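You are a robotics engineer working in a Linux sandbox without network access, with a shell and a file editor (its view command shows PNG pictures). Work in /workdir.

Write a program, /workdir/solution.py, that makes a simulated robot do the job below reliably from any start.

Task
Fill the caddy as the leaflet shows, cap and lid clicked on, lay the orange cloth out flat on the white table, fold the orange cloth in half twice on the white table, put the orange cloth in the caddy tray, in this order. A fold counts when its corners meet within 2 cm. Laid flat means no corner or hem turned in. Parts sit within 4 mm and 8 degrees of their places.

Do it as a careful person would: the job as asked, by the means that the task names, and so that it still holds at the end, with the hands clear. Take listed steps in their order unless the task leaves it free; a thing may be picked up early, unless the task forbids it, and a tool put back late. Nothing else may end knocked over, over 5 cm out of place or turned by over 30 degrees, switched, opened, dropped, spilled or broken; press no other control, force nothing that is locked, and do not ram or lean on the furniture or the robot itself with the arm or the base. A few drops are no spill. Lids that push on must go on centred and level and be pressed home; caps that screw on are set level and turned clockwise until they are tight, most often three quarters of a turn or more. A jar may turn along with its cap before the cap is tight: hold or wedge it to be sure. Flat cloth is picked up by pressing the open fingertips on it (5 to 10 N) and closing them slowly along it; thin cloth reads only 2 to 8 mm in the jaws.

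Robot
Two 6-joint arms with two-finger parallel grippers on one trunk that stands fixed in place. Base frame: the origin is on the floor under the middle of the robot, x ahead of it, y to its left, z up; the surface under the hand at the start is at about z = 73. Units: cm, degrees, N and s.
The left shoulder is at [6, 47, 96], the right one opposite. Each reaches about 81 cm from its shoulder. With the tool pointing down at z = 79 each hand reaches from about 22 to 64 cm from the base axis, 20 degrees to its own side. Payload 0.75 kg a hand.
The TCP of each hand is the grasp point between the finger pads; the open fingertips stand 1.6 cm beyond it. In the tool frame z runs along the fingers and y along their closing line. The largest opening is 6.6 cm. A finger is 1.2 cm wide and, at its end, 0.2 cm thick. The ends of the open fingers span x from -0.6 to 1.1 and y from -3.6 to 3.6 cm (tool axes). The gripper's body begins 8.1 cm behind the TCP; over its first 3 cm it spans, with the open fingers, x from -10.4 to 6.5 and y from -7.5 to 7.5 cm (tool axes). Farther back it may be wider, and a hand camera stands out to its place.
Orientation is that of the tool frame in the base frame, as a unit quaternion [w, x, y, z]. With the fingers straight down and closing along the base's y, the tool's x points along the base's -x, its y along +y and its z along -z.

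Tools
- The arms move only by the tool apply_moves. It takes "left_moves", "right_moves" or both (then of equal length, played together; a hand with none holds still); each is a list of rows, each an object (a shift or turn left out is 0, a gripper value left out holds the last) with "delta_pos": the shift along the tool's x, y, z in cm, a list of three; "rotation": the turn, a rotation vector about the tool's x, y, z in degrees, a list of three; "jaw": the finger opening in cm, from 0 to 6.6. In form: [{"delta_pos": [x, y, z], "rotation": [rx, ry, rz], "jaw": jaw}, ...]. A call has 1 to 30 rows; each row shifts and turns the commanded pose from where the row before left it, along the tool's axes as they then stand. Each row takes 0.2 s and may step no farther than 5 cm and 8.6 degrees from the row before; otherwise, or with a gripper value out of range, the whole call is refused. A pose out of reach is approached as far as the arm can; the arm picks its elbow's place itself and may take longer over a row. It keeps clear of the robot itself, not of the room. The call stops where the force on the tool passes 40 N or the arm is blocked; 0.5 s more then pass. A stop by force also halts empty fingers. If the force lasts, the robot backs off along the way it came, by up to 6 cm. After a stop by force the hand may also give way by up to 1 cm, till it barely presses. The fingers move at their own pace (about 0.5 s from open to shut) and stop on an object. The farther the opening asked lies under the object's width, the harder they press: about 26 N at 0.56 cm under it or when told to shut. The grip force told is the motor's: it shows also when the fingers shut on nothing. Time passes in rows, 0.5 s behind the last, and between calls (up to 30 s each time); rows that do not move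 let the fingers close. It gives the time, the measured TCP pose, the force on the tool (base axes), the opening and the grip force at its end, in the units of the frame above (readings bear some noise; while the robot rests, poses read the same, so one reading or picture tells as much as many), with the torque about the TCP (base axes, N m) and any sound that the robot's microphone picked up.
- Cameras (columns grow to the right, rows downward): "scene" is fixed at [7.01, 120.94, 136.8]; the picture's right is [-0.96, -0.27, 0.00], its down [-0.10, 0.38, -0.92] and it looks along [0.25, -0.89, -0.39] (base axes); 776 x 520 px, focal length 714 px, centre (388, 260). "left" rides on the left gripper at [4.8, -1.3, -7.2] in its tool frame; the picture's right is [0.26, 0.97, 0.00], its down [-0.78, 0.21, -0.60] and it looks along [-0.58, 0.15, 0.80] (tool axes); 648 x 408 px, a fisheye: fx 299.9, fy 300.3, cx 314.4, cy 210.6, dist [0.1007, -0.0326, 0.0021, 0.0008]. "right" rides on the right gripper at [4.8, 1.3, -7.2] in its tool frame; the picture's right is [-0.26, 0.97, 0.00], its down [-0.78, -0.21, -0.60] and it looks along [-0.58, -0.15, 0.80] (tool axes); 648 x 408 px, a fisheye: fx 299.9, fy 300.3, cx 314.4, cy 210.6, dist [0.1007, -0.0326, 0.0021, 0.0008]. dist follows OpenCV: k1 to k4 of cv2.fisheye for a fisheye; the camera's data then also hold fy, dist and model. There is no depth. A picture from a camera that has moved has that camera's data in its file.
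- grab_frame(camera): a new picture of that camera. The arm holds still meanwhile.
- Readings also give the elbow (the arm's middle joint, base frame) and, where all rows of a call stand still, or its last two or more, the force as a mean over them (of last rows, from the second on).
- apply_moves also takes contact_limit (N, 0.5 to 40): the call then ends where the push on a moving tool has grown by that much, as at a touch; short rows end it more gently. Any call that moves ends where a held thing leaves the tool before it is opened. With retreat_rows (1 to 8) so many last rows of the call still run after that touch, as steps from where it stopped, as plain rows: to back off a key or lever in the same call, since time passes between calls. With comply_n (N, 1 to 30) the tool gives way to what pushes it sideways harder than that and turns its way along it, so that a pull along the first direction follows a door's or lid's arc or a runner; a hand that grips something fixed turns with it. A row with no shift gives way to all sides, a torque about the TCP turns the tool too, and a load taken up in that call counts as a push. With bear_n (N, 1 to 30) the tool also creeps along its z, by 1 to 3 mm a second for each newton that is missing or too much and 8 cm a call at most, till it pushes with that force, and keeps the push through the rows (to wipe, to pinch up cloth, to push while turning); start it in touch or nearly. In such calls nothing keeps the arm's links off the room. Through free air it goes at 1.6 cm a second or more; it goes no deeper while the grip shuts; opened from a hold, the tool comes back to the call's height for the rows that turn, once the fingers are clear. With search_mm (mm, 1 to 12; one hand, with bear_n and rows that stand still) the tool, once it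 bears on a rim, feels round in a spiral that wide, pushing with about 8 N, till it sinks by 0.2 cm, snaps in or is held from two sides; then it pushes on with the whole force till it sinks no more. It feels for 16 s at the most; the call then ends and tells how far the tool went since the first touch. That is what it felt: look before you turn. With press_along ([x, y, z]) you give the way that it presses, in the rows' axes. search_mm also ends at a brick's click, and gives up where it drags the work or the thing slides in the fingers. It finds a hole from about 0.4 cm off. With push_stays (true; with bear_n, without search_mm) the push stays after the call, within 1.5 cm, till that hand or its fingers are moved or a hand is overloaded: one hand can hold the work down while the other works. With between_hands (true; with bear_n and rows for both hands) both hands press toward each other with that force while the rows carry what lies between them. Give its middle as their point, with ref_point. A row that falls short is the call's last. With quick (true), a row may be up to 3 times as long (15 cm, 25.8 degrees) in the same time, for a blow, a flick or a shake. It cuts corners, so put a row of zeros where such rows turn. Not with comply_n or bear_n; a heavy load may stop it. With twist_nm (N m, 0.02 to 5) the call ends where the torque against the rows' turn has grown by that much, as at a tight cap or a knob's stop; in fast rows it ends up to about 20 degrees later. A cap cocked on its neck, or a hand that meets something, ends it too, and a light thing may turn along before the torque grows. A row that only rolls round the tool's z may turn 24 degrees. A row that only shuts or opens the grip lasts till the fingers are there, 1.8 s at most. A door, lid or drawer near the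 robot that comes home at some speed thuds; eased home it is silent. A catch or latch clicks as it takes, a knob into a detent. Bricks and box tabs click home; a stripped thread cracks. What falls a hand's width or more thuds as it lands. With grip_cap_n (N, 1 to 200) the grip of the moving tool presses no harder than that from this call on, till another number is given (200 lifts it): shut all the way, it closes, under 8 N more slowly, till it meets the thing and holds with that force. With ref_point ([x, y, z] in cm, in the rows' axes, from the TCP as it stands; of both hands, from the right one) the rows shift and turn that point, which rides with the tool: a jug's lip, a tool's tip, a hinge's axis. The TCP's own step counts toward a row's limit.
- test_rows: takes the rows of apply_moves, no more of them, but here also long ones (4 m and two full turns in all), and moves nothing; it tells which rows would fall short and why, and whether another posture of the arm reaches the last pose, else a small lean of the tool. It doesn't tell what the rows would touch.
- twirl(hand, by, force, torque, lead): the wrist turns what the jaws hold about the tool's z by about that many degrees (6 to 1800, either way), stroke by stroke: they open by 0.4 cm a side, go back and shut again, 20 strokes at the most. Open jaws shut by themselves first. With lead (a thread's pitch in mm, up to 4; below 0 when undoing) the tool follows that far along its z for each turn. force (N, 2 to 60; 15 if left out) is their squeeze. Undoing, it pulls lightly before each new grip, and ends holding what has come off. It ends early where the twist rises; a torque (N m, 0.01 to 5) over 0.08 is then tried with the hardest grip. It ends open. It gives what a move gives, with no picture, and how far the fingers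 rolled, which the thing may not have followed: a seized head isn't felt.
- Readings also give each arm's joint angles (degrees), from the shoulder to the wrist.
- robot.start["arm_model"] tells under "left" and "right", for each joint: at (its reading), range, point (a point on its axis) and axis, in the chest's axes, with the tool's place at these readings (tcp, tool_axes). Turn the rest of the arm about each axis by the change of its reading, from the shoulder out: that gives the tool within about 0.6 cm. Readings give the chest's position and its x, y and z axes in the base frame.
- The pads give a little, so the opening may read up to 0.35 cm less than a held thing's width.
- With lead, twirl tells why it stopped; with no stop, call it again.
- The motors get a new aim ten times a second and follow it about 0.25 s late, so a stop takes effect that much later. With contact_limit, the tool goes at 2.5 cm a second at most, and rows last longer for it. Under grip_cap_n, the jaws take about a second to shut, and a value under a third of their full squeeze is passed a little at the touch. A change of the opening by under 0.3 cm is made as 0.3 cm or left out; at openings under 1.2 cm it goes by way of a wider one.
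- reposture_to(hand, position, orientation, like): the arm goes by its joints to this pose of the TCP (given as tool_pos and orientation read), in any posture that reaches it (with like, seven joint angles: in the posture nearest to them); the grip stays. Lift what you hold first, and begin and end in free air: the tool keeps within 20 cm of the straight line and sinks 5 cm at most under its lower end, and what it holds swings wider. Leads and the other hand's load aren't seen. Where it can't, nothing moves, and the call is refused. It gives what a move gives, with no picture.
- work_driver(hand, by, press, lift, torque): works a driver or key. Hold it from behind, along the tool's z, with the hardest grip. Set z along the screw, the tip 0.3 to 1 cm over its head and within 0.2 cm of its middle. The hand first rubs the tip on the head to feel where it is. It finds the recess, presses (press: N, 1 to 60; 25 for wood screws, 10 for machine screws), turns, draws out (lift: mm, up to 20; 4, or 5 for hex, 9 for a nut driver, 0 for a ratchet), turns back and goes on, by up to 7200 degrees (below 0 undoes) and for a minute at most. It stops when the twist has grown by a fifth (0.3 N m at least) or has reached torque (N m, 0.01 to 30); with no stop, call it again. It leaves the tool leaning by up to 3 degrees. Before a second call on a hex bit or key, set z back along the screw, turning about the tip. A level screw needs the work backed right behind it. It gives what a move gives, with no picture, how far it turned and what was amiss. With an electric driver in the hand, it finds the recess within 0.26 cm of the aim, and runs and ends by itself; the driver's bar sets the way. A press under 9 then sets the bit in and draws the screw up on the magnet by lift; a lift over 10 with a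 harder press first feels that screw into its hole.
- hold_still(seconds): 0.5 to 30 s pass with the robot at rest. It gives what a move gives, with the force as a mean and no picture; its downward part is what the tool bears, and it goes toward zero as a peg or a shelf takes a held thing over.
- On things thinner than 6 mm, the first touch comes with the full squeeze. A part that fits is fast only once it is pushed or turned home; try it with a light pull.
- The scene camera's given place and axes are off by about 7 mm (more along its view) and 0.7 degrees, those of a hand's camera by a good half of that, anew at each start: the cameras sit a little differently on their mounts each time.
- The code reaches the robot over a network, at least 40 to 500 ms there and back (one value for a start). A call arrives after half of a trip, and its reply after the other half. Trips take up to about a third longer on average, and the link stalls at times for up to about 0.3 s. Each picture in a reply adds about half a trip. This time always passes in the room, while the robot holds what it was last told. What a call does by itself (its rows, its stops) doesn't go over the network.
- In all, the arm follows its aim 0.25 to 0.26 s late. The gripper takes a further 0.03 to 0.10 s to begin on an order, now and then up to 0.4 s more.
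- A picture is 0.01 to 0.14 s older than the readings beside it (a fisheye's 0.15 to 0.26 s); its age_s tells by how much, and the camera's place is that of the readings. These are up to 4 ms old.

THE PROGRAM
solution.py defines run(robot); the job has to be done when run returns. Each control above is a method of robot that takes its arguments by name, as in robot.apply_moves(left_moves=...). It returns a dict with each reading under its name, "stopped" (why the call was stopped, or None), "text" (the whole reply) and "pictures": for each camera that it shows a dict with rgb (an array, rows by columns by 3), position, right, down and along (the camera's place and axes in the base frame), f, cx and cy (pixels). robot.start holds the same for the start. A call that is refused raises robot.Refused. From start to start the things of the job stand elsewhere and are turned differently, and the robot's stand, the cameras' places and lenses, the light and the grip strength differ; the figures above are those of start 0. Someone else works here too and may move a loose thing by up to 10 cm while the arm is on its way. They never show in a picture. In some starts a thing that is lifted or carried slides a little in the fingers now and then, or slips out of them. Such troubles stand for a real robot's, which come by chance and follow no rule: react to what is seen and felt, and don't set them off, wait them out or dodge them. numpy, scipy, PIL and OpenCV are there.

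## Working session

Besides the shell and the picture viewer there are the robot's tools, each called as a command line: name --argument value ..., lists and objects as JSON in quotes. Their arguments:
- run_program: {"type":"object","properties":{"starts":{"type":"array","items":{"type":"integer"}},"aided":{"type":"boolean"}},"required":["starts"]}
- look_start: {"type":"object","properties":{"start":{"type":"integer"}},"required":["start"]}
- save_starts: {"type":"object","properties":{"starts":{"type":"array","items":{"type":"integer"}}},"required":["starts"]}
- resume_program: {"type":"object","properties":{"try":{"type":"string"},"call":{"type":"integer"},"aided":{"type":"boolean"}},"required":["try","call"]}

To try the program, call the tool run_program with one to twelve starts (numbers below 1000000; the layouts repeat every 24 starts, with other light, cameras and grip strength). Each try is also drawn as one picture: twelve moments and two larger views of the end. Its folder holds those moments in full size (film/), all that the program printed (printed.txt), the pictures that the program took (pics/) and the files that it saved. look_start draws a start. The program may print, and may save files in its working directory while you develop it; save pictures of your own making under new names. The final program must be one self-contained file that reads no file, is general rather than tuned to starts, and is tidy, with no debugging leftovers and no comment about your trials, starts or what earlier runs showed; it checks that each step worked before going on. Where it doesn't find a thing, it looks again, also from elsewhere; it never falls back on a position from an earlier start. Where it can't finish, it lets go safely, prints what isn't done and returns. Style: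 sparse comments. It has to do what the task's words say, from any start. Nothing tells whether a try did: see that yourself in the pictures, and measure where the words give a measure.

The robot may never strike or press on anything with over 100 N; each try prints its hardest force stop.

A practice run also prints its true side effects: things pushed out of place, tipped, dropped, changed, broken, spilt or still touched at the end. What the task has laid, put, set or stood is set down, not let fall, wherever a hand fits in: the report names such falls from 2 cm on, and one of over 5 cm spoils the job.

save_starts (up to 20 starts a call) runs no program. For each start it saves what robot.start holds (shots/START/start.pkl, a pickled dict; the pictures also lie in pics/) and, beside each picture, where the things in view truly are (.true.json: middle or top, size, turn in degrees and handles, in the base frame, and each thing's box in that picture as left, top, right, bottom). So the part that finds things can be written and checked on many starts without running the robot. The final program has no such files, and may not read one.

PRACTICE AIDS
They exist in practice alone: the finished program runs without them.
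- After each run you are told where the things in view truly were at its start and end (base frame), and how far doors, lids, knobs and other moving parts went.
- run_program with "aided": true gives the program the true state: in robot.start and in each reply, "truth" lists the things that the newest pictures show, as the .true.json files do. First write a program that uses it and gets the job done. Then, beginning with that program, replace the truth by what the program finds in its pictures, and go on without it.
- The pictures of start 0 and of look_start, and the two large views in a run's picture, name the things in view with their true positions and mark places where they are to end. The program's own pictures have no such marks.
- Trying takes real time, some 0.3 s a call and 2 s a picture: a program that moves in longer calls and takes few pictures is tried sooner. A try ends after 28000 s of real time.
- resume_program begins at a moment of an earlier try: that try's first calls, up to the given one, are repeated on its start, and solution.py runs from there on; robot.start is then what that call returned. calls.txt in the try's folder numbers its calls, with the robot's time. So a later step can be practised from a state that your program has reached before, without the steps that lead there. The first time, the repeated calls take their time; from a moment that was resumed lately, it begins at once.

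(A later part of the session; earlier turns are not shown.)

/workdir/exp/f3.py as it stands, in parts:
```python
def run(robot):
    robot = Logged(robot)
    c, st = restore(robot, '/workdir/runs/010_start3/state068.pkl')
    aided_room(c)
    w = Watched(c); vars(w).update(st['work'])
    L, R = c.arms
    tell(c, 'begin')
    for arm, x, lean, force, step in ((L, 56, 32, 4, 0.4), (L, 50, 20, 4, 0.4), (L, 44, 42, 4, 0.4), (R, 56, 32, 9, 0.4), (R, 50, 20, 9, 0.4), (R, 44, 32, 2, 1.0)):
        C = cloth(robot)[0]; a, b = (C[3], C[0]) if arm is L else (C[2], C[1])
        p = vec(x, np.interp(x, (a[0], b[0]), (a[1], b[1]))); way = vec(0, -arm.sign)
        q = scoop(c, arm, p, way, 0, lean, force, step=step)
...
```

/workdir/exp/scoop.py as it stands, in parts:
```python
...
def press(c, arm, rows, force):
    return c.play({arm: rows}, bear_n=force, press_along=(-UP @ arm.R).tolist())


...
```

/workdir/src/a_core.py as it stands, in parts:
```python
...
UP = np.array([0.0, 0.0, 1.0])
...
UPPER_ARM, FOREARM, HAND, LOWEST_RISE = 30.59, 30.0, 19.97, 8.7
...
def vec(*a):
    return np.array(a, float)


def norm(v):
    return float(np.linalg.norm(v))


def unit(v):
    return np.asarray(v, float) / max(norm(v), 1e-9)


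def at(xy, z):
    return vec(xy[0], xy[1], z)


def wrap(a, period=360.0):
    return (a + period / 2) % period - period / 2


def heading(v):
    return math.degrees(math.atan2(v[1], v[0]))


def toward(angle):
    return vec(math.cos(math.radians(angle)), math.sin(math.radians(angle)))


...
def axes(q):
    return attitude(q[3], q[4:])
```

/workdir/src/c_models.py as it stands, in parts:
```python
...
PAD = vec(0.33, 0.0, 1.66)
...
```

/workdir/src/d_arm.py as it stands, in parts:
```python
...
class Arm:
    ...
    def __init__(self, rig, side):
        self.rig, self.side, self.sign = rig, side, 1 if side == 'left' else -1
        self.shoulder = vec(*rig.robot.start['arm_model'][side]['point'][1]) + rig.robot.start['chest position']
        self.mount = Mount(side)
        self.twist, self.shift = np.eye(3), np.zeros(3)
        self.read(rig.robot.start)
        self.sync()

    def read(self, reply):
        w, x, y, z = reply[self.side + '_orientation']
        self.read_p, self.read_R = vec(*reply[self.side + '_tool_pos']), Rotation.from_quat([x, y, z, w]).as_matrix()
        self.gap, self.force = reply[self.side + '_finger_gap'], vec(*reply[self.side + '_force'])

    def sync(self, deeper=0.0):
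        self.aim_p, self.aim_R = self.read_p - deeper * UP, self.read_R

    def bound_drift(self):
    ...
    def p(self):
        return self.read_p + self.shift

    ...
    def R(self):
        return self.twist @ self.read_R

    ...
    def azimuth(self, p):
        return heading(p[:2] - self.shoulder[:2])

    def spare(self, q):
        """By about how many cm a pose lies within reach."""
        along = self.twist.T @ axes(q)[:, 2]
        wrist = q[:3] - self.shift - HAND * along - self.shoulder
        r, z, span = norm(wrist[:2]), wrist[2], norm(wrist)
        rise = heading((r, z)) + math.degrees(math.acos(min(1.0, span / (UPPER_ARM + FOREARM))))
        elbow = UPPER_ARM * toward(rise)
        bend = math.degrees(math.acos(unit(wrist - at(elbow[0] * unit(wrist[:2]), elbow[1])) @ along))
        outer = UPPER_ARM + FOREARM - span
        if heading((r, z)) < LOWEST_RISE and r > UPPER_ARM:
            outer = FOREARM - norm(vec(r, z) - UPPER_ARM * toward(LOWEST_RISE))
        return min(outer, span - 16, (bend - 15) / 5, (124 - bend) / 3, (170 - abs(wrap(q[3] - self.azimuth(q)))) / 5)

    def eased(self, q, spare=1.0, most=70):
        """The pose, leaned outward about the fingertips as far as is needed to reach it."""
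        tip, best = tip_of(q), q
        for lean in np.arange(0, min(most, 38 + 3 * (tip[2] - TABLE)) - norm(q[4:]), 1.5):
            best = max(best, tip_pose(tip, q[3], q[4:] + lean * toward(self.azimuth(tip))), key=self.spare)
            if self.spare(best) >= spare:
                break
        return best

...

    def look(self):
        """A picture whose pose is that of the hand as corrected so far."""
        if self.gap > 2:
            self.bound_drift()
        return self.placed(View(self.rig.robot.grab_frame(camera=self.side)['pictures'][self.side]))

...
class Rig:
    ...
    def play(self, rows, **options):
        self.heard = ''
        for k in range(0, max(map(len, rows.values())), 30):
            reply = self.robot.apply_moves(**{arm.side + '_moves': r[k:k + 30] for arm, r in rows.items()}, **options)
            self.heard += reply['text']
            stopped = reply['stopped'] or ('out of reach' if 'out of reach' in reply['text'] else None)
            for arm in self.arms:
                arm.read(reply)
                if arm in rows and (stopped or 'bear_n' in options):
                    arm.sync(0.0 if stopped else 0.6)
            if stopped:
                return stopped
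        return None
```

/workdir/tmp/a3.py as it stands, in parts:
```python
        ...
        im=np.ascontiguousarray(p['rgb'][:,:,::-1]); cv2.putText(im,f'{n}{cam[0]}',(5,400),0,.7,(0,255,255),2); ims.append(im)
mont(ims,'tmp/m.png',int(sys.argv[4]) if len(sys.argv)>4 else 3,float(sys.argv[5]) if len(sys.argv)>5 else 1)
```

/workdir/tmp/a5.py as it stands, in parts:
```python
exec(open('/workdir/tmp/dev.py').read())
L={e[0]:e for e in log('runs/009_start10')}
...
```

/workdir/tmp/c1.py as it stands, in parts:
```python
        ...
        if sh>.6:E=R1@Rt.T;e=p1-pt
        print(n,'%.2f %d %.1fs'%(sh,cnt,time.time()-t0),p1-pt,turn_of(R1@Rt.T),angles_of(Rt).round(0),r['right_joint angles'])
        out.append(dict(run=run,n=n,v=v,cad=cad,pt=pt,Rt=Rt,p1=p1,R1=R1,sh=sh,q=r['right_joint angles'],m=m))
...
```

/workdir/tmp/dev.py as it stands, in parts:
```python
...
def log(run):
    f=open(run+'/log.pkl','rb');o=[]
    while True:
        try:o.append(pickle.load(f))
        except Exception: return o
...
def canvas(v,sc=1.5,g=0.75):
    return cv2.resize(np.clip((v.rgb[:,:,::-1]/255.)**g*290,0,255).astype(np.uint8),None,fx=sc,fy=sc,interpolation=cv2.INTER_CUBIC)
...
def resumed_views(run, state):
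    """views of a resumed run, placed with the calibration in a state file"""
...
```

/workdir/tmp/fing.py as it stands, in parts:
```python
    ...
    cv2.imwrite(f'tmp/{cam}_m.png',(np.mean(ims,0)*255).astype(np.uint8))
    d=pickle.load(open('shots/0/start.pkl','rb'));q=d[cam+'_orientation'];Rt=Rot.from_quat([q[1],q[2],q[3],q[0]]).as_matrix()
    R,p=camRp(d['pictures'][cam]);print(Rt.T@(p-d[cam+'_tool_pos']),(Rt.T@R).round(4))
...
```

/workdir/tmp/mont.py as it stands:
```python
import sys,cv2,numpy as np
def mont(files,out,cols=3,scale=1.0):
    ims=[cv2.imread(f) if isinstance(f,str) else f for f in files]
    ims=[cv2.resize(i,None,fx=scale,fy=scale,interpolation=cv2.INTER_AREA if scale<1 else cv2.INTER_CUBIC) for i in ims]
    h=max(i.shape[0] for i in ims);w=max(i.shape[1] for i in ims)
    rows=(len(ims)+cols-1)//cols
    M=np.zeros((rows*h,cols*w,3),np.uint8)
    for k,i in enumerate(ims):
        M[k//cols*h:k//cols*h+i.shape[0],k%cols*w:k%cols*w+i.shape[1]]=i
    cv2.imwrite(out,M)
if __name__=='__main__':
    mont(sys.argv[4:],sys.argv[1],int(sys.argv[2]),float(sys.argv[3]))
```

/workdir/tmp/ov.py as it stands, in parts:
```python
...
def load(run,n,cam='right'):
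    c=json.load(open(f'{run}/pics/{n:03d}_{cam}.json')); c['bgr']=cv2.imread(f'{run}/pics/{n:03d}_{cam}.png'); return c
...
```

```bash
cd /workdir; d=$(ls -d runs/* | tail -1); echo $d; cat $d/notes.txt | sed 's/  */ /g'
```

```text
runs/014_start3
0 begin L [ 42.1 20.8 111.9] 6.56 R [ 43.4 -20.5 110.7] 6.58 | [61.8 13.8 73.1] [ 62.5 -13. 73.1] [ 37. -14.8 73.7] [35.6 11.7 73.7]
5 SCOOP l lean 32 F 4 z 72.31 far 2.5 slid 2.7 L [56.2 11. 73.3] 3.47 R [ 43.4 -20.5 111. ] 6.58 | [61.8 13.8 73.1] [ 62.5 -13. 73.1] [ 37. -14.8 73.7] [35.6 11.7 73.7]
7 shut L [55.5 9.9 72.9] 0.15 R [ 43.4 -20.5 111. ] 6.58 | [60.5 12.6 73.2] [ 62.5 -13. 73.1] [ 36.9 -14.9 73.7] [35.8 11.7 73.7]
8 lifted L [54.4 8.9 74.7] 0.15 R [ 43.4 -20.6 111.1] 6.58 | [59.3 11.6 74.7] [ 62.5 -12.9 73.1] [ 36.8 -15. 73.7] [35.8 11.7 73.7]
11 released L [54.2 12.6 79.7] 1.45 R [ 43.4 -20.6 111.1] 6.58 | [59.8 13.9 73.1] [ 62.5 -12.9 73.1] [ 36.8 -15. 73.7] [35.9 11.6 73.7]
16 SCOOP l lean 20 F 4 z 72.69 far 1.9 slid 2.5 L [49.8 9.5 73.3] 3.47 R [ 43.4 -20.6 111.2] 6.58 | [59.8 13.8 73.1] [ 62.5 -12.9 73.1] [ 36.8 -15. 73.7] [35.9 11.6 73.7]
18 shut L [49.4 8.9 73.2] 0.15 R [ 43.4 -20.6 111.3] 6.58 | [60. 13.8 73.1] [ 62.5 -12.9 73.1] [ 36.8 -15. 73.7] [36.1 11.7 73.7]
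19 lifted L [48.7 8.3 75.1] 0.15 R [ 43.4 -20.6 111.3] 6.58 | [59.9 14.1 73.2] [ 62.5 -12.9 73.1] [ 36.8 -15.1 73.7] [35.9 11.5 73.7]
22 released L [48.2 12.3 80. ] 1.46 R [ 43.4 -20.6 111.3] 6.58 | [60.2 14. 73.1] [ 62.5 -12.9 73.1] [ 36.8 -15.1 73.7] [35.5 11.3 73.7]
27 SCOOP l lean 42 F 4 z 72.71 far 0.5 slid 1.1 L [44.1 10.8 73.3] 3.43 R [ 43.4 -20.6 111.3] 6.58 | [60.2 14. 73.1] [ 62.5 -12.9 73.1] [ 36.8 -15.1 73.7] [35.5 11.3 73.7]
29 shut L [43.4 10.1 73.1] 0.0 R [ 43.4 -20.6 111.4] 6.58 | [60.2 13.9 73.1] [ 62.5 -12.9 73.1] [ 36.8 -15.1 73.7] [35.6 11.2 73.7]
30 lifted L [43.1 9.4 75.5] 0.0 R [ 43.4 -20.6 111.4] 6.58 | [60.2 14. 73.1] [ 62.5 -12.9 73.1] [ 36.8 -15.1 73.7] [35.5 11.2 73.7]
33 released L [42.8 13. 80.6] 1.5 R [ 43.4 -20.6 111.4] 6.58 | [60.2 14. 73.1] [ 62.5 -12.9 73.1] [ 36.8 -15.1 73.7] [35.5 11.2 73.7]
38 SCOOP r lean 32 F 9 z 72.86 far 2.1 slid 1.5 L [42.8 13.2 80.7] 1.5 R [ 56.6 -12.5 73.8] 3.49 | [60.2 14. 73.1] [ 62.5 -12.9 73.1] [ 36.8 -15.1 73.7] [35.5 11.2 73.7]
40 shut L [42.8 13.2 80.7] 1.5 R [ 55.2 -10.7 73.3] 0.15 | [60.2 14. 73.1] [ 61. -12.5 73.1] [ 36.9 -15.1 73.9] [35.5 11.2 73.7]
41 lifted L [42.8 13.2 80.7] 1.5 R [53.7 -9.1 74.8] 0.15 | [60.2 14. 73.1] [ 58.4 -11.8 73.1] [ 36.9 -15.1 73.9] [35.5 11.2 73.7]
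44 released L [42.8 13.2 80.8] 1.5 R [ 53.2 -12.9 79.5] 1.45 | [60.2 14. 73.1] [ 60.6 -12.8 73.1] [ 37. -15.2 73.9] [35.5 11.2 73.7]
49 SCOOP r lean 20 F 9 z 72.97 far 0.3 slid 0.7 L [42.8 13.2 80.8] 1.5 R [ 49.3 -11.7 73.6] 3.49 | [60.2 14. 73.1] [ 60.7 -12.8 73.1] [ 37. -15.2 73.9] [35.5 11.2 73.7]
51 shut L [42.8 13.2 80.9] 1.5 R [ 48.7 -10.9 73.2] 0.14 | [60.2 14. 73.1] [ 60.7 -12.8 73.1] [ 37.6 -15.4 73.8] [35.5 11.2 73.7]
52 lifted L [42.8 13.2 80.9] 1.5 R [ 48.1 -10.4 75.1] 0.14 | [60.3 14. 73.1] [ 59.9 -12.9 73.1] [ 37.6 -15.4 73.8] [35.5 11.2 73.7]
55 released L [42.8 13.2 80.9] 1.5 R [ 47.5 -14.1 80. ] 1.55 | [60.3 14. 73.1] [ 60.7 -13. 73.1] [ 37.3 -15.3 73.6] [35.5 11.2 73.7]
60 SCOOP r lean 32 F 2 z 73.64 far 0.8 slid 1.9 L [42.8 13.2 80.9] 1.5 R [ 43.6 -11.9 74. ] 3.52 | [60.3 14. 73.1] [ 60.7 -13. 73.1] [ 37.4 -15.3 73.6] [35.5 11.2 73.7]
62 shut L [42.8 13.2 80.9] 1.5 R [ 43.7 -11.8 73.9] 0.0 | [60.3 14. 73.1] [ 60.7 -13. 73.1] [ 37.2 -15.3 73.6] [35.5 11.2 73.7]
63 lifted L [42.8 13.2 81. ] 1.5 R [ 43.5 -11.9 76.1] 0.0 | [60.3 14. 73.1] [ 60.7 -13. 73.1] [ 37.2 -15.3 73.6] [35.5 11.2 73.7]
66 released L [42.8 13.2 81. ] 1.5 R [ 43.1 -15.5 81.1] 1.5 | [60.3 14. 73.1] [ 60.7 -13. 73.1] [ 37.2 -15.3 73.6] [35.5 11.2 73.7]
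69 SURVEY 1 area 0.88 open 0.89 [ 60.3 14. 73.1 60.7 -13. 73.1 37.2 -15.3 73.6 35.5 11.2 73.7] flat False stray 1.82
74 SCOOP l lean 32 F 4 z 73.24 far 1.8 slid 2.3 L [37.3 8.6 74.2] 3.5 R [ 44. -22.9 112.8] 6.6 | [60.3 14. 73.1] [ 60.7 -13. 73.1] [ 37.2 -15.3 73.6] [37.1 10.4 74.6]
76 shut L [38.2 9.2 74.2] 0.14 R [ 44. -22.9 112.8] 6.6 | [60.3 14. 73.1] [ 60.7 -13. 73.1] [ 36.7 -14.9 73.7] [39. 10.9 75.1]
81 SCOOP r lean 32 F 4 z 73.22 far 3.8 slid 5.0 L [38.2 9.1 74.2] 0.14 R [ 41.8 -13.1 74.3] 3.5 | [60.4 14. 73.1] [ 60.7 -13. 73.1] [ 40.3 -13.4 74.9] [39.1 10.8 75.1]
83 shut L [38.2 9.1 74.2] 0.14 R [ 41.9 -13.1 74.3] 0.1 | [60.6 14. 73.1] [ 60.7 -13. 73.1] [ 41.5 -13.1 75.8] [39.1 10.8 75. ]
84 x 40.2 z 6.0 L [40.9 9.9 79.8] 0.14 R [ 40.6 -13.7 79.8] 0.1 | [60.9 13.2 73.1] [ 60.6 -13.7 73.1] [ 40.2 -13.5 81.2] [41.5 11.5 80.4]
85 x 42.2 z 16.0 L [42.9 10. 89.4] 0.14 R [ 42.2 -13.4 89.5] 0.1 | [59.2 9.1 73.1] [ 53. -16.9 73.1] [ 41.5 -13. 90.8] [43.1 11.3 89.8]
86 x 40.2 z 27.0 L [ 40.9 9.8 101.2] 0.1 R [ 40.2 -13.1 101.1] 0.1 | [41.9 10.4 74.6] [ 39.5 -16.1 79.5] [ 39.7 -12.2 102.7] [ 40.8 10.3 101.9]
87 x 32.0 z 27.0 L [ 32.9 22.4 101.5] 0.09 R [ 32.4 -0.3 101.7] 0.1 | [30.9 22.7 75.5] [33. -3.5 80.2] [ 32.3 0.6 103.4] [ 32.8 22.5 102.7]
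89 x 33.0 z 24.0 L [33.8 22.6 99.2] 0.09 R [33.1 0.1 99.1] 0.1 | [31.3 23. 73.3] [33.3 -3.3 77.6] [ 32.9 1. 100.8] [ 33.7 22.6 100.4]
90 x 36.0 z 21.5 L [36.5 22.8 96.1] 0.1 R [36.2 -0.3 96.1] 0.1 | [30.5 20.8 73.1] [36.1 -3.9 74.6] [36. 0.7 97.8] [36.4 22.8 97.4]
91 x 40.0 z 19.0 L [40.5 22.8 93.6] 0.1 R [40.1 -0.3 93.6] 0.1 | [32. 22.5 74.5] [35.9 -3.9 73.2] [39.8 0.6 95.3] [40.5 22.8 94.9]
92 x 45.0 z 15.5 L [45.8 22.3 90.7] 0.1 R [45.1 0.1 90.6] 0.1 | [32.7 22.8 74.2] [36.4 -3.9 73.1] [44.5 0.9 92.1] [45.6 22.6 91.8]
93 x 46.5 z 12.0 L [47.3 22.8 86.7] 0.1 R [46.8 -0.5 85.3] 0.1 | [32.7 22.9 74.2] [36.4 -3.8 73.1] [46.1 0.2 86.5] [47.2 23.8 87.4]
94 x 44.0 z 9.0 L [44.8 22.7 83.8] 0.1 R [44.1 -0.5 82.2] 0.1 | [32.7 22.9 74.2] [36.4 -3.8 73.1] [43.3 0.1 83.2] [45.1 24.3 84.6]
95 x 40.0 z 5.5 L [41. 22.5 80.8] 0.1 R [40.4 -0.5 79.1] 0.1 | [32.7 22.9 74.2] [36.4 -3.8 73.1] [39.6 0. 80.1] [41.6 24.3 81.8]
96 x 36.5 z 2.5 L [37.6 22.3 77.8] 0.1 R [37. -0.3 76.9] 0.1 | [32.7 22.9 74.1] [36.4 -3.8 73.1] [36.3 0.2 77.9] [38.5 24. 79. ]
100 aligned L [31.9 21. 76.6] 0.1 R [36.6 -4.2 75.2] 0.1 | [32.2 22.2 74.1] [36.1 -4.6 73.1] [35.9 -3.7 76.3] [33. 22.7 77.9]
103 down L [31.6 21.4 74.2] 0.1 R [36.7 -3.9 75.2] 0.1 | [32.2 22.2 74. ] [36.1 -4.6 73.1] [35.5 -3.6 75.9] [32.8 23. 75.7]
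105 STOP left hand out of rea
105 released L [30.5 21.2 74. ] 1.5 R [34.6 -4.4 74.7] 1.5 | [32. 22.3 73.2] [36.1 -4.7 73.1] [33.4 -3.6 73.1] [32. 23.5 73.4]
106 STOP left hand out of rea
108 SURVEY 2 area 0.51 open 0.49 [32. 22.3 73.2 36.1 -4.7 73.1 33.4 -3.6 73.1 32.1 23.5 73.4] flat False stray 3.5
ends (array([40.48, -2.75]), array([36.92, 26.3 ]))
110 STOP left hand out of rea
114 SCOOP l lean 32 F 4 z 76.88 far 1.8 slid 3.1 L [33.9 18.9 75.5] 3.5 R [ 30.6 -43.8 98.1] 6.6 | [32. 22.3 73.2] [36.1 -4.7 73.1] [33.4 -3.6 73.1] [32.1 23.5 73.4]
116 shut L [34. 18.8 75.5] 0.0 R [ 30.6 -43.9 98.1] 6.6 | [32. 22.3 73.2] [36.1 -4.7 73.1] [33.4 -3.6 73.1] [32.1 23.5 73.4]
117 STOP left hand out of rea
117 page 0.03 lean 24 L [33.4 18.7 75.1] 0.0 R [ 30.6 -43.9 98.1] 6.6 | [32. 22.3 73.2] [36.1 -4.7 73.1] [33.4 -3.6 73.1] [32.1 23.5 73.4]
118 STOP left hand out of rea
118 page 0.15 lean 24 L [33.4 18.7 75.2] 0.0 R [ 30.6 -43.9 98.1] 6.6 | [32. 22.3 73.2] [36.1 -4.7 73.1] [33.4 -3.6 73.1] [32.1 23.5 73.4]
119 STOP left hand out of rea
119 page 0.35 lean 27 L [33.9 16.8 77.7] 0.0 R [ 30.6 -43.9 98.1] 6.6 | [32. 22.3 73.2] [36.1 -4.7 73.1] [33.4 -3.6 73.1] [32.1 23.5 73.4]
122 STOP left hand out of rea
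122 page 0.55 lean 26 L [34.4 12.6 80.8] 0.0 R [ 30.6 -43.9 98.1] 6.6 | [32. 22.3 73.2] [36.1 -4.7 73.1] [33.4 -3.6 73.1] [32.1 23.5 73.4]
123 STOP left hand out of rea
123 page 0.72 lean 27 L [34.8 10. 82. ] 0.0 R [ 30.6 -43.9 98.2] 6.6 | [32. 22.3 73.2] [36.1 -4.7 73.1] [33.4 -3.6 73.1] [32.1 23.5 73.4]
126 STOP left hand out of rea
126 page 0.87 lean 28 L [35.1 7.7 81.6] 0.0 R [ 30.7 -43.9 98.2] 6.6 | [32. 22.3 73.2] [36.1 -4.7 73.1] [33.4 -3.6 73.1] [32.1 23.5 73.4]
127 STOP left hand out of rea
127 page 0.97 lean 28 L [35.5 5. 80.6] 0.0 R [ 30.7 -43.9 98.2] 6.6 | [32. 22.3 73.2] [36.1 -4.7 73.1] [33.4 -3.6 73.1] [32.1 23.5 73.4]
130 STOP left hand out of rea
130 page 1.00 lean 28 L [35.7 2.8 79.3] 0.0 R [ 30.7 -43.9 98.2] 6.6 | [32. 22.3 73.2] [36.1 -4.7 73.1] [33.4 -3.6 73.1] [32.1 23.5 73.4]
134 released L [36.1 -1.5 86.3] 1.5 R [ 30.7 -43.9 98.2] 6.6 | [32. 22.3 73.2] [36.1 -4.7 73.1] [33.4 -3.6 73.1] [32.1 23.5 73.4]
135 STOP left hand out of rea
138 STOP left hand out of rea
```

```bash
cd /workdir; cat > tmp/q1.py <<'E'
exec(open('/workdir/tmp/dev.py').read())
L=log('runs/014_start3')
for n in (96,100,103,105,106,110):
    r=L[n][3]; print(n,r['left_joint angles'],r['right_joint angles'],[l for l in r['text'].split('\n') if 'reach' in l])
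s=pickle.load(open('shots/0/start.pkl','rb'))
for side in ('left','right'):
    for k,v in s['arm_model'][side].items(): print(side,k,v)
V=resumed_views('runs/014_start3','runs/010_start3/state068.pkl'); ims=[]
for v in V[:27]:
    if v.gap>6: continue
    im=canvas(v,1)[30:270,170:490].copy(); cv2.putText(im,str(v.n),(5,230),0,.6,(0,255,255),2); ims.append(im)
mont(ims,'tmp/m.png',6,0.85)
E
python3 tmp/q1.py
```

```text
96 [51.4, 21.2, 0.0, 131.0, -89.6, 24.7, 44.0] [68.0, 47.3, 0.0, 77.6, -43.0, 49.6, 5.0] []
100 [62.2, 21.6, 0.0, 135.5, -89.6, 29.3, 54.7] [66.6, 43.8, 0.0, 89.0, -48.1, 43.6, 10.7] []
103 [62.3, 26.3, 0.0, 135.6, -96.7, 29.7, 63.3] [66.6, 43.8, 0.0, 89.1, -48.9, 42.9, 11.7] []
105 [64.6, 26.5, 0.0, 136.2, -96.0, 30.5, 64.2] [68.8, 43.1, 0.0, 92.0, -49.7, 43.2, 15.0] ["left hand out of reach, approached as far as the arm can: row 2 (row 2: the arm would meet the robot's body; short by 1.2 cm and 0.0 degrees)"]
106 [64.6, 24.5, 0.0, 136.4, -92.3, 30.4, 60.5] [68.9, 38.1, 0.0, 92.1, -46.5, 46.9, 10.9] ["left hand out of reach, approached as far as the arm can: row 1 (row 1: the arm would meet the robot's body; short by 3.7 cm and 0.0 degrees)"]
110 [43.2, 16.3, 0.0, 144.5, -176.3, 19.2, 171.0] [5.7, -19.8, 0.0, 122.6, 1.8, 75.8, 3.9] ['left hand out of reach, approached as far as the arm can: row 9 (row 9: joint 4 at its end (1 is at the shoulder); short by 0.9 cm and 8.0 degrees)']
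left at [45.87, 28.13, 0.0, 68.28, 0.07, 84.83, 45.53]
left range [[-175.0, 175.0], [-104.0, 70.0], [0.0, 0.0], [2.0, 178.0], [-175.0, 175.0], [-105.0, 126.0], [-175.0, 175.0]]
left point [[6.0, 47.0, -4.8], [6.0, 47.0, 0.0], [6.0, 47.0, 0.0], [19.51, 33.08, 23.65], [33.35, 18.81, 21.41], [40.27, 11.68, 20.3], [40.1, 11.84, 9.83]]
left axis [[0.0, 0.0, -1.0], [0.7177, 0.6963, 0.0], [0.0, 0.0, 0.0], [0.7177, 0.6963, 0.0], [-0.692, 0.7132, 0.1117], [0.7176, 0.6964, -0.0012], [0.016, -0.0147, 0.9998]]
left slides [False, False, False, False, False, False, False]
left tcp [39.96, 11.98, 0.33]
left tool_axes [[-0.9999, 0.0048, 0.0153], [0.0051, 0.9999, 0.0146], [-0.0152, 0.0147, -0.9998]]
right at [40.85, 8.78, 0.0, 89.05, 0.02, 83.35, 40.57]
right range [[-175.0, 175.0], [-104.0, 70.0], [0.0, 0.0], [2.0, 178.0], [-175.0, 175.0], [-105.0, 126.0], [-175.0, 175.0]]
right point [[6.0, -47.0, -4.81], [6.0, -47.0, 0.0], [6.0, -47.0, 0.0], [13.92, -40.16, 28.74], [28.9, -27.2, 26.02], [36.4, -20.72, 24.65], [36.23, -20.85, 14.18]]
right axis [[0.0, 0.0, 1.0], [-0.6541, 0.7564, 0.0], [0.0, 0.0, 0.0], [-0.6541, 0.7564, 0.0], [0.7494, 0.648, -0.1362], [-0.654, 0.7565, 0.0003], [-0.0157, -0.0131, -0.9998]]
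right slides [False, False, False, False, False, False, False]
right tcp [36.09, -20.98, 4.68]
right tool_axes [[-0.9999, -0.004, 0.015], [-0.0042, 0.9999, -0.0131], [-0.0149, -0.0131, -0.9998]]
```

View /workdir/tmp/m.png

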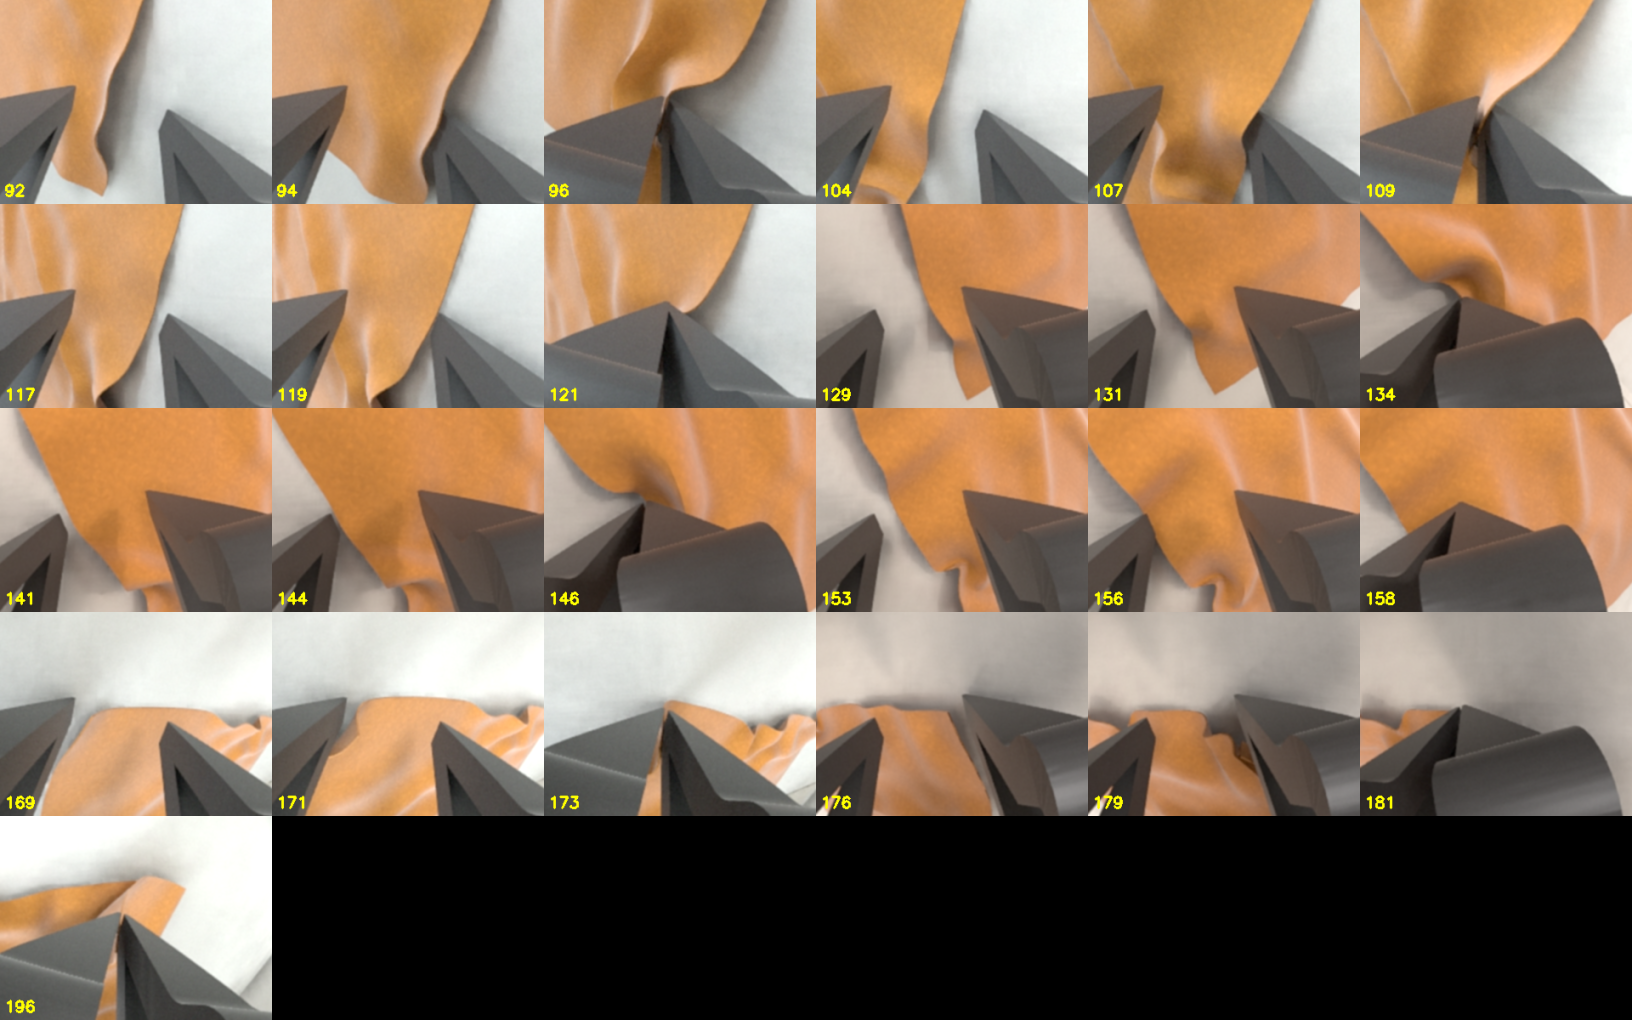

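```bash
cd /workdir; cat > tmp/q2.py <<'E'
exec(open('/workdir/tmp/dev.py').read())
import re
rows=[]
for run in sorted(glob.glob('runs/010_*')+['runs/011_start3','runs/012_start7']):
    L=log(run); s=run.split('start')[1]
    st=pickle.load(open(sorted(glob.glob(run+'/state*.pkl'))[0],'rb'))
    def C(e):
        T={t['name']:t for t in e[3].get('truth') or []}
        return np.array(T['orange cloth']['own_corners']) if 'orange cloth' in T else None
    for i,e in enumerate(L):
        if e[1]=='apply_moves' and 'bear_n' in e[2]:
            side='left' if 'left_moves' in e[2] else 'right'; r=e[3]; a,b=C(L[i-1]),C(e)
            if a is None or b is None: continue
            w,x,y,z=r[side+'_orientation']; R=st['arms'][side]['twist']@Rotation.from_quat([x,y,z,w]).as_matrix(); p=vec(*r[side+'_tool_pos'])+R@PAD
            p0=L[i-1][3].get(side+'_tool_pos'); op=L[i-1][3].get(side+'_finger_gap')
            k=np.argmin(np.linalg.norm(a-p,axis=1)); d=a[k]-p
            if norm(d)>6.5: continue
            yv=R[:,1]*np.sign(R[:,1]@d)   # toward the corner
            xv=R[:,0]*np.sign(R[:,0]@d)
            far=[ (b[j]-a[j])@yv for j in range(4) if j!=k]
            rows.append((r[side+'_finger_gap'],run[5:8],s,side[0],e[0],op,e[2]['bear_n'],d@yv,d@xv,a[k][2]-73,(b[k]-a[k])@yv,(b[k]-a[k])@xv,b[k][2]-73,np.degrees(np.arcsin(yv[2])),p[2]-73,max(far,key=abs),np.degrees(np.arccos(-R[2,2]))))
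print('gap run st side call op F | corner y x z | moved y x, z after | outer finger up deg, tip z, far moved, lean')
for r in sorted(rows):
    if r[0]<0.08 or hash(str(r))%3==0: print('%.2f %s %2s %s %3d %.1f %2d | %.1f %.1f %.1f | %5.1f %5.1f %.1f | %5.1f %5.1f %5.1f %2d'%r)
E
python3 tmp/q2.py
```

```text
gap run st side call op F | corner y x z | moved y x, z after | outer finger up deg, tip z, far moved, lean
0.00 010  0 r  31 3.2  6 | 2.7 3.5 0.1 |   0.1   0.3 0.1 |  -0.5   2.8   0.0 16
0.00 010  0 r  36 3.2  6 | 2.6 3.8 0.1 |  -0.0   0.1 0.1 |  -0.2   2.8   0.1 18
0.00 010  0 r  41 4.8 10 | 4.3 4.0 0.1 |   0.3  -0.0 0.3 |  -0.3   3.9   0.1 21
0.00 010  0 r  54 4.8 10 | 1.5 5.0 0.3 |   0.0   0.0 0.3 |  -0.6   2.3   0.1 17
0.00 010  0 r  59 4.8 10 | 0.9 5.3 0.3 |   0.0   0.0 0.3 |   0.1   2.4   0.0 17
0.00 010  0 r  64 4.8 10 | 1.4 5.9 0.3 |   0.2  -0.0 0.3 |   0.1   2.5  -0.0 20
0.00 010  0 r  86 4.8  6 | 3.7 0.8 0.7 |   2.4  -1.2 0.5 |   0.3   0.1   0.2  0
0.00 010  0 r 108 3.2  6 | 3.7 1.2 0.6 |  -0.1   0.2 0.6 |  -0.1   0.0   0.1  0
0.00 010  1 l  48 3.2 10 | 6.1 1.1 0.1 |  -2.2  -1.7 0.1 |  -1.2  -0.1  -0.0  1
0.00 010  1 l  53 3.2 10 | 5.2 0.2 0.1 |  -2.1  -1.5 0.1 |   0.2  -0.1   0.1  0
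0.00 010  1 l  58 3.2 10 | 4.7 0.9 0.1 |  -1.6   0.6 0.1 |   0.2  -0.2   0.0  0
0.00 010  1 l  68 3.2  6 | 4.8 1.4 0.1 |  -2.4   0.9 0.1 |   0.2  -0.1   0.0  2
0.00 010 10 r  51 4.8  6 | 3.4 1.2 0.1 |   1.6   0.0 0.1 |  -0.1  -0.1   0.7  0
0.00 010 10 r  75 4.8 10 | 3.2 1.8 0.1 |   0.0   0.0 0.1 |  -0.1   2.0  -0.1  0
0.00 010 10 r  80 4.8  6 | 4.2 2.8 0.1 |   0.0   0.0 0.1 |   0.1   2.2   0.0  0
0.00 010 10 r  85 4.8 10 | 5.2 3.2 0.1 |   0.0   0.0 0.1 |  -0.4   2.2   0.0  0
0.00 010  3 l  50 3.2  6 | 2.7 2.0 0.3 |  -1.9   0.0 0.0 |   0.0   0.0   0.0  0
0.00 010  3 r  25 3.2  6 | 3.4 0.9 0.1 |   1.1  -0.1 0.1 |  -0.1   0.5   0.7 19
0.00 010  5 r  71 3.2  6 | 4.2 0.5 0.1 |   1.0   0.5 0.1 |  -0.0   0.7   0.8 32
0.00 010  5 r  76 3.2 10 | 4.0 0.1 0.1 |   1.0  -1.0 0.1 |  -0.1   0.7   0.9 34
0.00 010  5 r  81 4.8 10 | 5.9 0.5 0.1 |   0.9   0.9 0.1 |  -0.1   0.8   0.8 36
0.00 010  5 r 111 3.1 10 | 0.4 3.3 0.4 |  -0.8  -0.3 0.1 |   0.4   0.7  -0.2 33
0.00 010  6 r  53 3.2 10 | 1.8 0.6 0.1 |   0.0   0.0 0.1 |  -1.5   2.0  -0.0 14
0.00 011  3 l   6 3.5  7 | 3.0 1.1 0.7 |  -1.9  -0.2 0.0 |  -0.1  -0.0  -0.0  0
0.00 011  3 l  11 4.1  8 | 3.7 1.3 0.6 |  -2.7  -0.3 0.0 |  -0.2  -0.0   0.3  0
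0.00 011  3 r  19 3.6  7 | 2.8 0.8 0.5 |  -1.4  -0.3 0.0 |   0.6   0.1   0.5  0
0.00 012  7 r   9 3.6  7 | 2.1 2.3 0.5 |   0.3   0.2 0.7 |   0.1  -0.1   0.3  0
0.00 012  7 r  14 4.1  8 | 2.8 2.4 0.5 |   0.2   0.4 1.1 |  -0.5  -0.2   0.2  0
0.02 012  7 r  19 4.6 10 | 3.6 2.5 0.3 |   0.4   0.2 0.1 |  -0.4  -0.2   0.2  0
0.15 010 14 l  60 3.2 10 | 3.2 1.3 0.1 |  -0.8  -0.3 0.1 |  -0.1   0.1   1.2  0
0.15 010  3 l  22 4.8  6 | 3.4 1.5 0.1 |   0.0   0.2 0.1 |   0.5  -0.1   1.5 19
0.16 010  2 r  31 3.2  6 | 3.2 1.3 0.1 |  -0.7  -0.1 0.1 |   0.4   1.2   0.0 37
0.17 010  3 l  72 3.2  6 | 2.8 1.4 0.3 |  -1.3   1.0 1.2 |   0.1   0.6   0.2 18
0.17 011  3 r  24 4.1  8 | 4.1 1.2 0.9 |  -2.6  -0.3 0.0 |  -0.2   0.1   0.1  0
0.18 010  2 l 100 4.8  6 | 3.3 0.8 0.1 |  -2.5   0.2 0.0 |  -0.1   0.1   1.0  0
0.18 010  9 l  38 3.2  6 | 0.1 1.9 0.1 |  -0.2  -0.5 0.0 |   0.5   0.4  -0.5  7
0.19 010 14 r  48 4.7  6 | 1.2 1.8 0.3 |  -1.5  -0.0 0.0 |  -0.2   0.1   0.1  0
0.19 010  7 r  56 4.7  6 | 2.3 0.0 2.3 |  -0.1  -0.1 2.3 |   0.5   2.5  -0.2  1
0.19 010  7 r  90 4.8  6 | 3.4 0.3 0.1 |  -3.0   0.1 1.2 |   0.5   0.5   0.3 26
0.20 010  2 r  68 3.2 10 | 2.2 1.7 0.2 |  -1.8  -0.2 0.3 |   0.3   0.2   0.1  1
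0.20 010  7 r 105 5.0  6 | 0.3 2.3 1.0 |  -0.5   0.9 1.7 |   0.4  -0.7  -1.6 27
0.21 010  6 l 105 4.8 10 | 4.5 1.9 0.1 |  -3.0   0.3 0.1 |   0.1   0.1   0.5  0
0.22 010 14 l  81 4.8 10 | 4.6 0.5 0.2 |  -1.4   0.1 0.2 |  -0.3   0.3  -2.5  1
0.23 010  6 r  75 3.2 10 | 2.6 2.0 0.6 |  -0.3  -0.2 1.1 |   0.7   0.6   0.1 38
0.24 011  3 l  70 4.0 28 | 4.7 2.8 1.2 |  -2.3  -2.1 0.4 |  -2.2  -0.0  -2.1  3
0.25 010  9 r  41 4.8 10 | 3.2 2.2 0.1 |  -1.9  -0.6 0.0 |  -0.5   0.3   0.1  0
0.26 010  5 r  30 4.8  6 | 3.3 0.0 0.1 |  -1.6  -0.3 0.1 |  -0.3   0.5   1.4 10
0.30 010  5 l 140 5.0 10 | 5.3 2.1 0.1 |  -2.2   0.3 0.2 |  -0.4   0.2   1.3 15
0.32 010  0 l 105 3.2  6 | 3.7 0.2 0.1 |  -0.7  -0.7 1.1 |   0.6   0.1   0.5  0
0.32 010  6 r 108 4.8 10 | 0.9 3.2 0.1 |  -1.4   0.2 0.8 |   0.3   0.4   0.1 24
0.34 010  9 l  81 4.8  6 | 1.6 1.0 0.0 |  -2.0  -0.3 0.0 |   0.3   0.7  -1.0 31
0.44 010  5 l 108 4.7 10 | 3.6 0.9 0.1 |  -1.8   0.9 0.1 |  -0.2   0.1   0.4  6
0.52 010  1 r  76 4.8  6 | 0.1 0.6 0.1 |   0.0   0.1 0.2 |   0.4   0.2   0.9  0
0.60 010 10 r  95 4.8 10 | 2.9 2.7 0.1 |  -2.4   0.2 0.0 |   0.5  -0.1   0.4  0
0.63 010  9 l  53 4.8 10 | 3.7 1.0 0.1 |  -1.0   0.2 0.1 |   0.1   0.1   2.4  0
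0.64 010  0 l  74 3.2 10 | 1.7 3.2 1.1 |  -0.8  -0.1 1.5 |   0.2   0.2   0.5  2
0.80 010  0 l  51 4.8 10 | 2.0 0.1 0.1 |  -1.1   0.5 0.0 |   2.6   0.3   2.1  7
0.81 010 10 l  48 4.8  6 | 3.6 2.6 1.0 |  -1.8  -0.5 1.7 |   0.9   0.2   1.5  1
0.81 010  2 r 103 4.8 10 | 0.8 2.1 0.8 |  -1.4  -0.5 0.9 |  -0.1   0.3  -0.1  0
0.81 010  5 l  27 4.8 10 | 0.1 0.6 1.4 |   0.6   0.6 1.9 |   0.3   0.1   0.3 19
0.90 011  3 l  16 4.6 10 | 3.7 1.4 0.5 |  -2.0  -0.4 0.4 |   0.3  -0.1  -0.0  0
0.96 010  0 r 113 4.8 10 | 4.0 1.0 0.4 |  -2.3   0.1 0.1 |  -0.2   0.1   0.6  0
4.05 011  3 r  60 4.0 15 | 3.3 2.7 0.2 |  -0.3  -0.2 0.2 |   0.2   0.2  -0.3  0
```

```bash
cd /workdir; python3 - <<'E'
import re
s=open('src/d_arm.py').read()
old=s[s.index("    def spare(self, q):"):s.index("    def eased(")]
new='''    def spare(self, q):
        """By about how many cm a pose lies within reach and within the wrist's ranges."""
        _, across, along = (self.twist.T @ axes(q)).T
        wrist = q[:3] - self.shift - HAND * along - self.shoulder
        r, z, span = norm(wrist[:2]), wrist[2], norm(wrist)
        rise = heading((r, z)) + math.degrees(math.acos(min(1.0, span / (UPPER_ARM + FOREARM))))
        elbow = UPPER_ARM * toward(rise)
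        forearm = unit(wrist - at(elbow[0] * unit(wrist[:2]), elbow[1]))
        hinge = unit(np.cross(forearm, along))
        bend, roll = (math.degrees(math.acos(np.clip(c, -1, 1))) for c in
                      (forearm @ along, hinge @ unit(np.cross(UP, wrist))))
        yaw = q[3] - self.azimuth(q)
        spin = yaw + wrap(heading((hinge @ across, np.cross(across, hinge) @ along)) - yaw)
        outer = UPPER_ARM + FOREARM - span
        if heading((r, z)) < LOWEST_RISE and r > UPPER_ARM:
            outer = FOREARM - norm(vec(r, z) - UPPER_ARM * toward(LOWEST_RISE))
        return min(outer, span - 16, (bend - 15) / 5, (124 - bend) / 3, (140 - roll) / 8, (172 - abs(spin)) / 5)

'''
s=s.replace(old,new)
s=s.replace('''    def sync(self, deeper=0.0):
        self.aim_p, self.aim_R = self.read_p - deeper * UP, self.read_R
''','''    def sync(self):
        self.aim_p, self.aim_R = self.read_p, self.read_R
''')
s=s.replace('''                if arm in rows and (stopped or 'bear_n' in options):
                    arm.sync(0.0 if stopped else 0.6)
''','''                if arm in rows and stopped:
                    arm.sync()
''')
s=s.replace('''    def look(self):''','''    def press(self, force, poses=(), rest=0, jaws=(), **options):
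        """Bears down with a force: at rest, then through poses, then while the jaws move."""
        down = -self.twist.T @ UP
        along = (down @ self.aim_R).tolist()
        rows = [{}] * rest + self.rows(poses) + [{'jaw': float(j), 'delta_pos': [0, 0, 0.002]} for j in jaws]
        stopped = self.rig.play({self: rows}, bear_n=force, press_along=along, **options)
        if not stopped:
            self.aim_p = self.aim_p + down * ((self.read_p - self.aim_p) @ down + 0.2 + force / 15)
        return stopped

    def look(self):''')
open('src/d_arm.py','w').write(s)
E
cat > tmp/q1.py <<'E'
exec(open('/workdir/tmp/dev.py').read())
# check wrist angles against readings
st=pickle.load(open('runs/010_start3/state068.pkl','rb'))
for run in ('runs/014_start3','runs/010_start3'):
  L=log(run)
  for side in ('left','right'):
    a=object.__new__(Arm); vars(a).update(st['arms'][side]); err=[]
    for e in L:
        r=e[3]
        if side+'_orientation' not in r: continue
        a.read(r); q=a.now
        _, across_, along = (a.twist.T @ axes(q)).T
        wrist = q[:3] - a.shift - HAND * along - a.shoulder
        r_, z, span = norm(wrist[:2]), wrist[2], norm(wrist)
        rise = heading((r_, z)) + math.degrees(math.acos(min(1.0, span / (UPPER_ARM + FOREARM))))
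        elbow = UPPER_ARM * toward(rise)
        forearm = unit(wrist - at(elbow[0] * unit(wrist[:2]), elbow[1]))
        hinge = unit(np.cross(forearm, along))
        bend, roll = (math.degrees(math.acos(np.clip(c, -1, 1))) for c in (forearm @ along, hinge @ unit(np.cross(UP, wrist))))
        yaw = q[3] - a.azimuth(q)
        spin = yaw + wrap(heading((hinge @ across_, np.cross(across_, hinge) @ along)) - yaw)
        J=r[side+'_joint angles']; err.append((roll-abs(J[4]),bend-J[5],spin-a.sign*J[6],J[6],yaw))
    print(side,np.abs(err).max(0),np.array(err)[::25].round())
E
python3 tmp/q1.py
```

```text
left [  3.33   0.78   3.22 175.1   57.81] [[ -0.  -0.   0. -52. -48.]
 [ -0.  -0.   0. -30.  39.]
 [ -0.  -0.  -0.  28. -31.]
 [ -1.  -0.  -1.  60. -41.]]
right [ 0.35  0.43  0.28 53.5  52.25] [[ -0.  -0.  -0. -51.  50.]
 [  0.  -0.   0.   2. -33.]
 [  0.  -0.  -0. -54.  52.]
 [ -0.   0.  -0.   4.  -7.]]
left [  0.21   0.56   0.3  136.9  148.19] [[ 0. -0.  0. 61. 64.]
 [ 0. -0.  0. 76. 80.]
 [ 0. -0. -0. 30. 34.]
 [-0.  0.  0.  2.  7.]]
right [ 0.27  0.47  0.48 82.6  75.67] [[  0.   0.  -0.  29. -30.]
 [ -0.  -0.  -0.  49. -51.]
 [  0.  -0.  -0.  34. -34.]
 [ -0.  -0.   0. -20.  20.]]
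```

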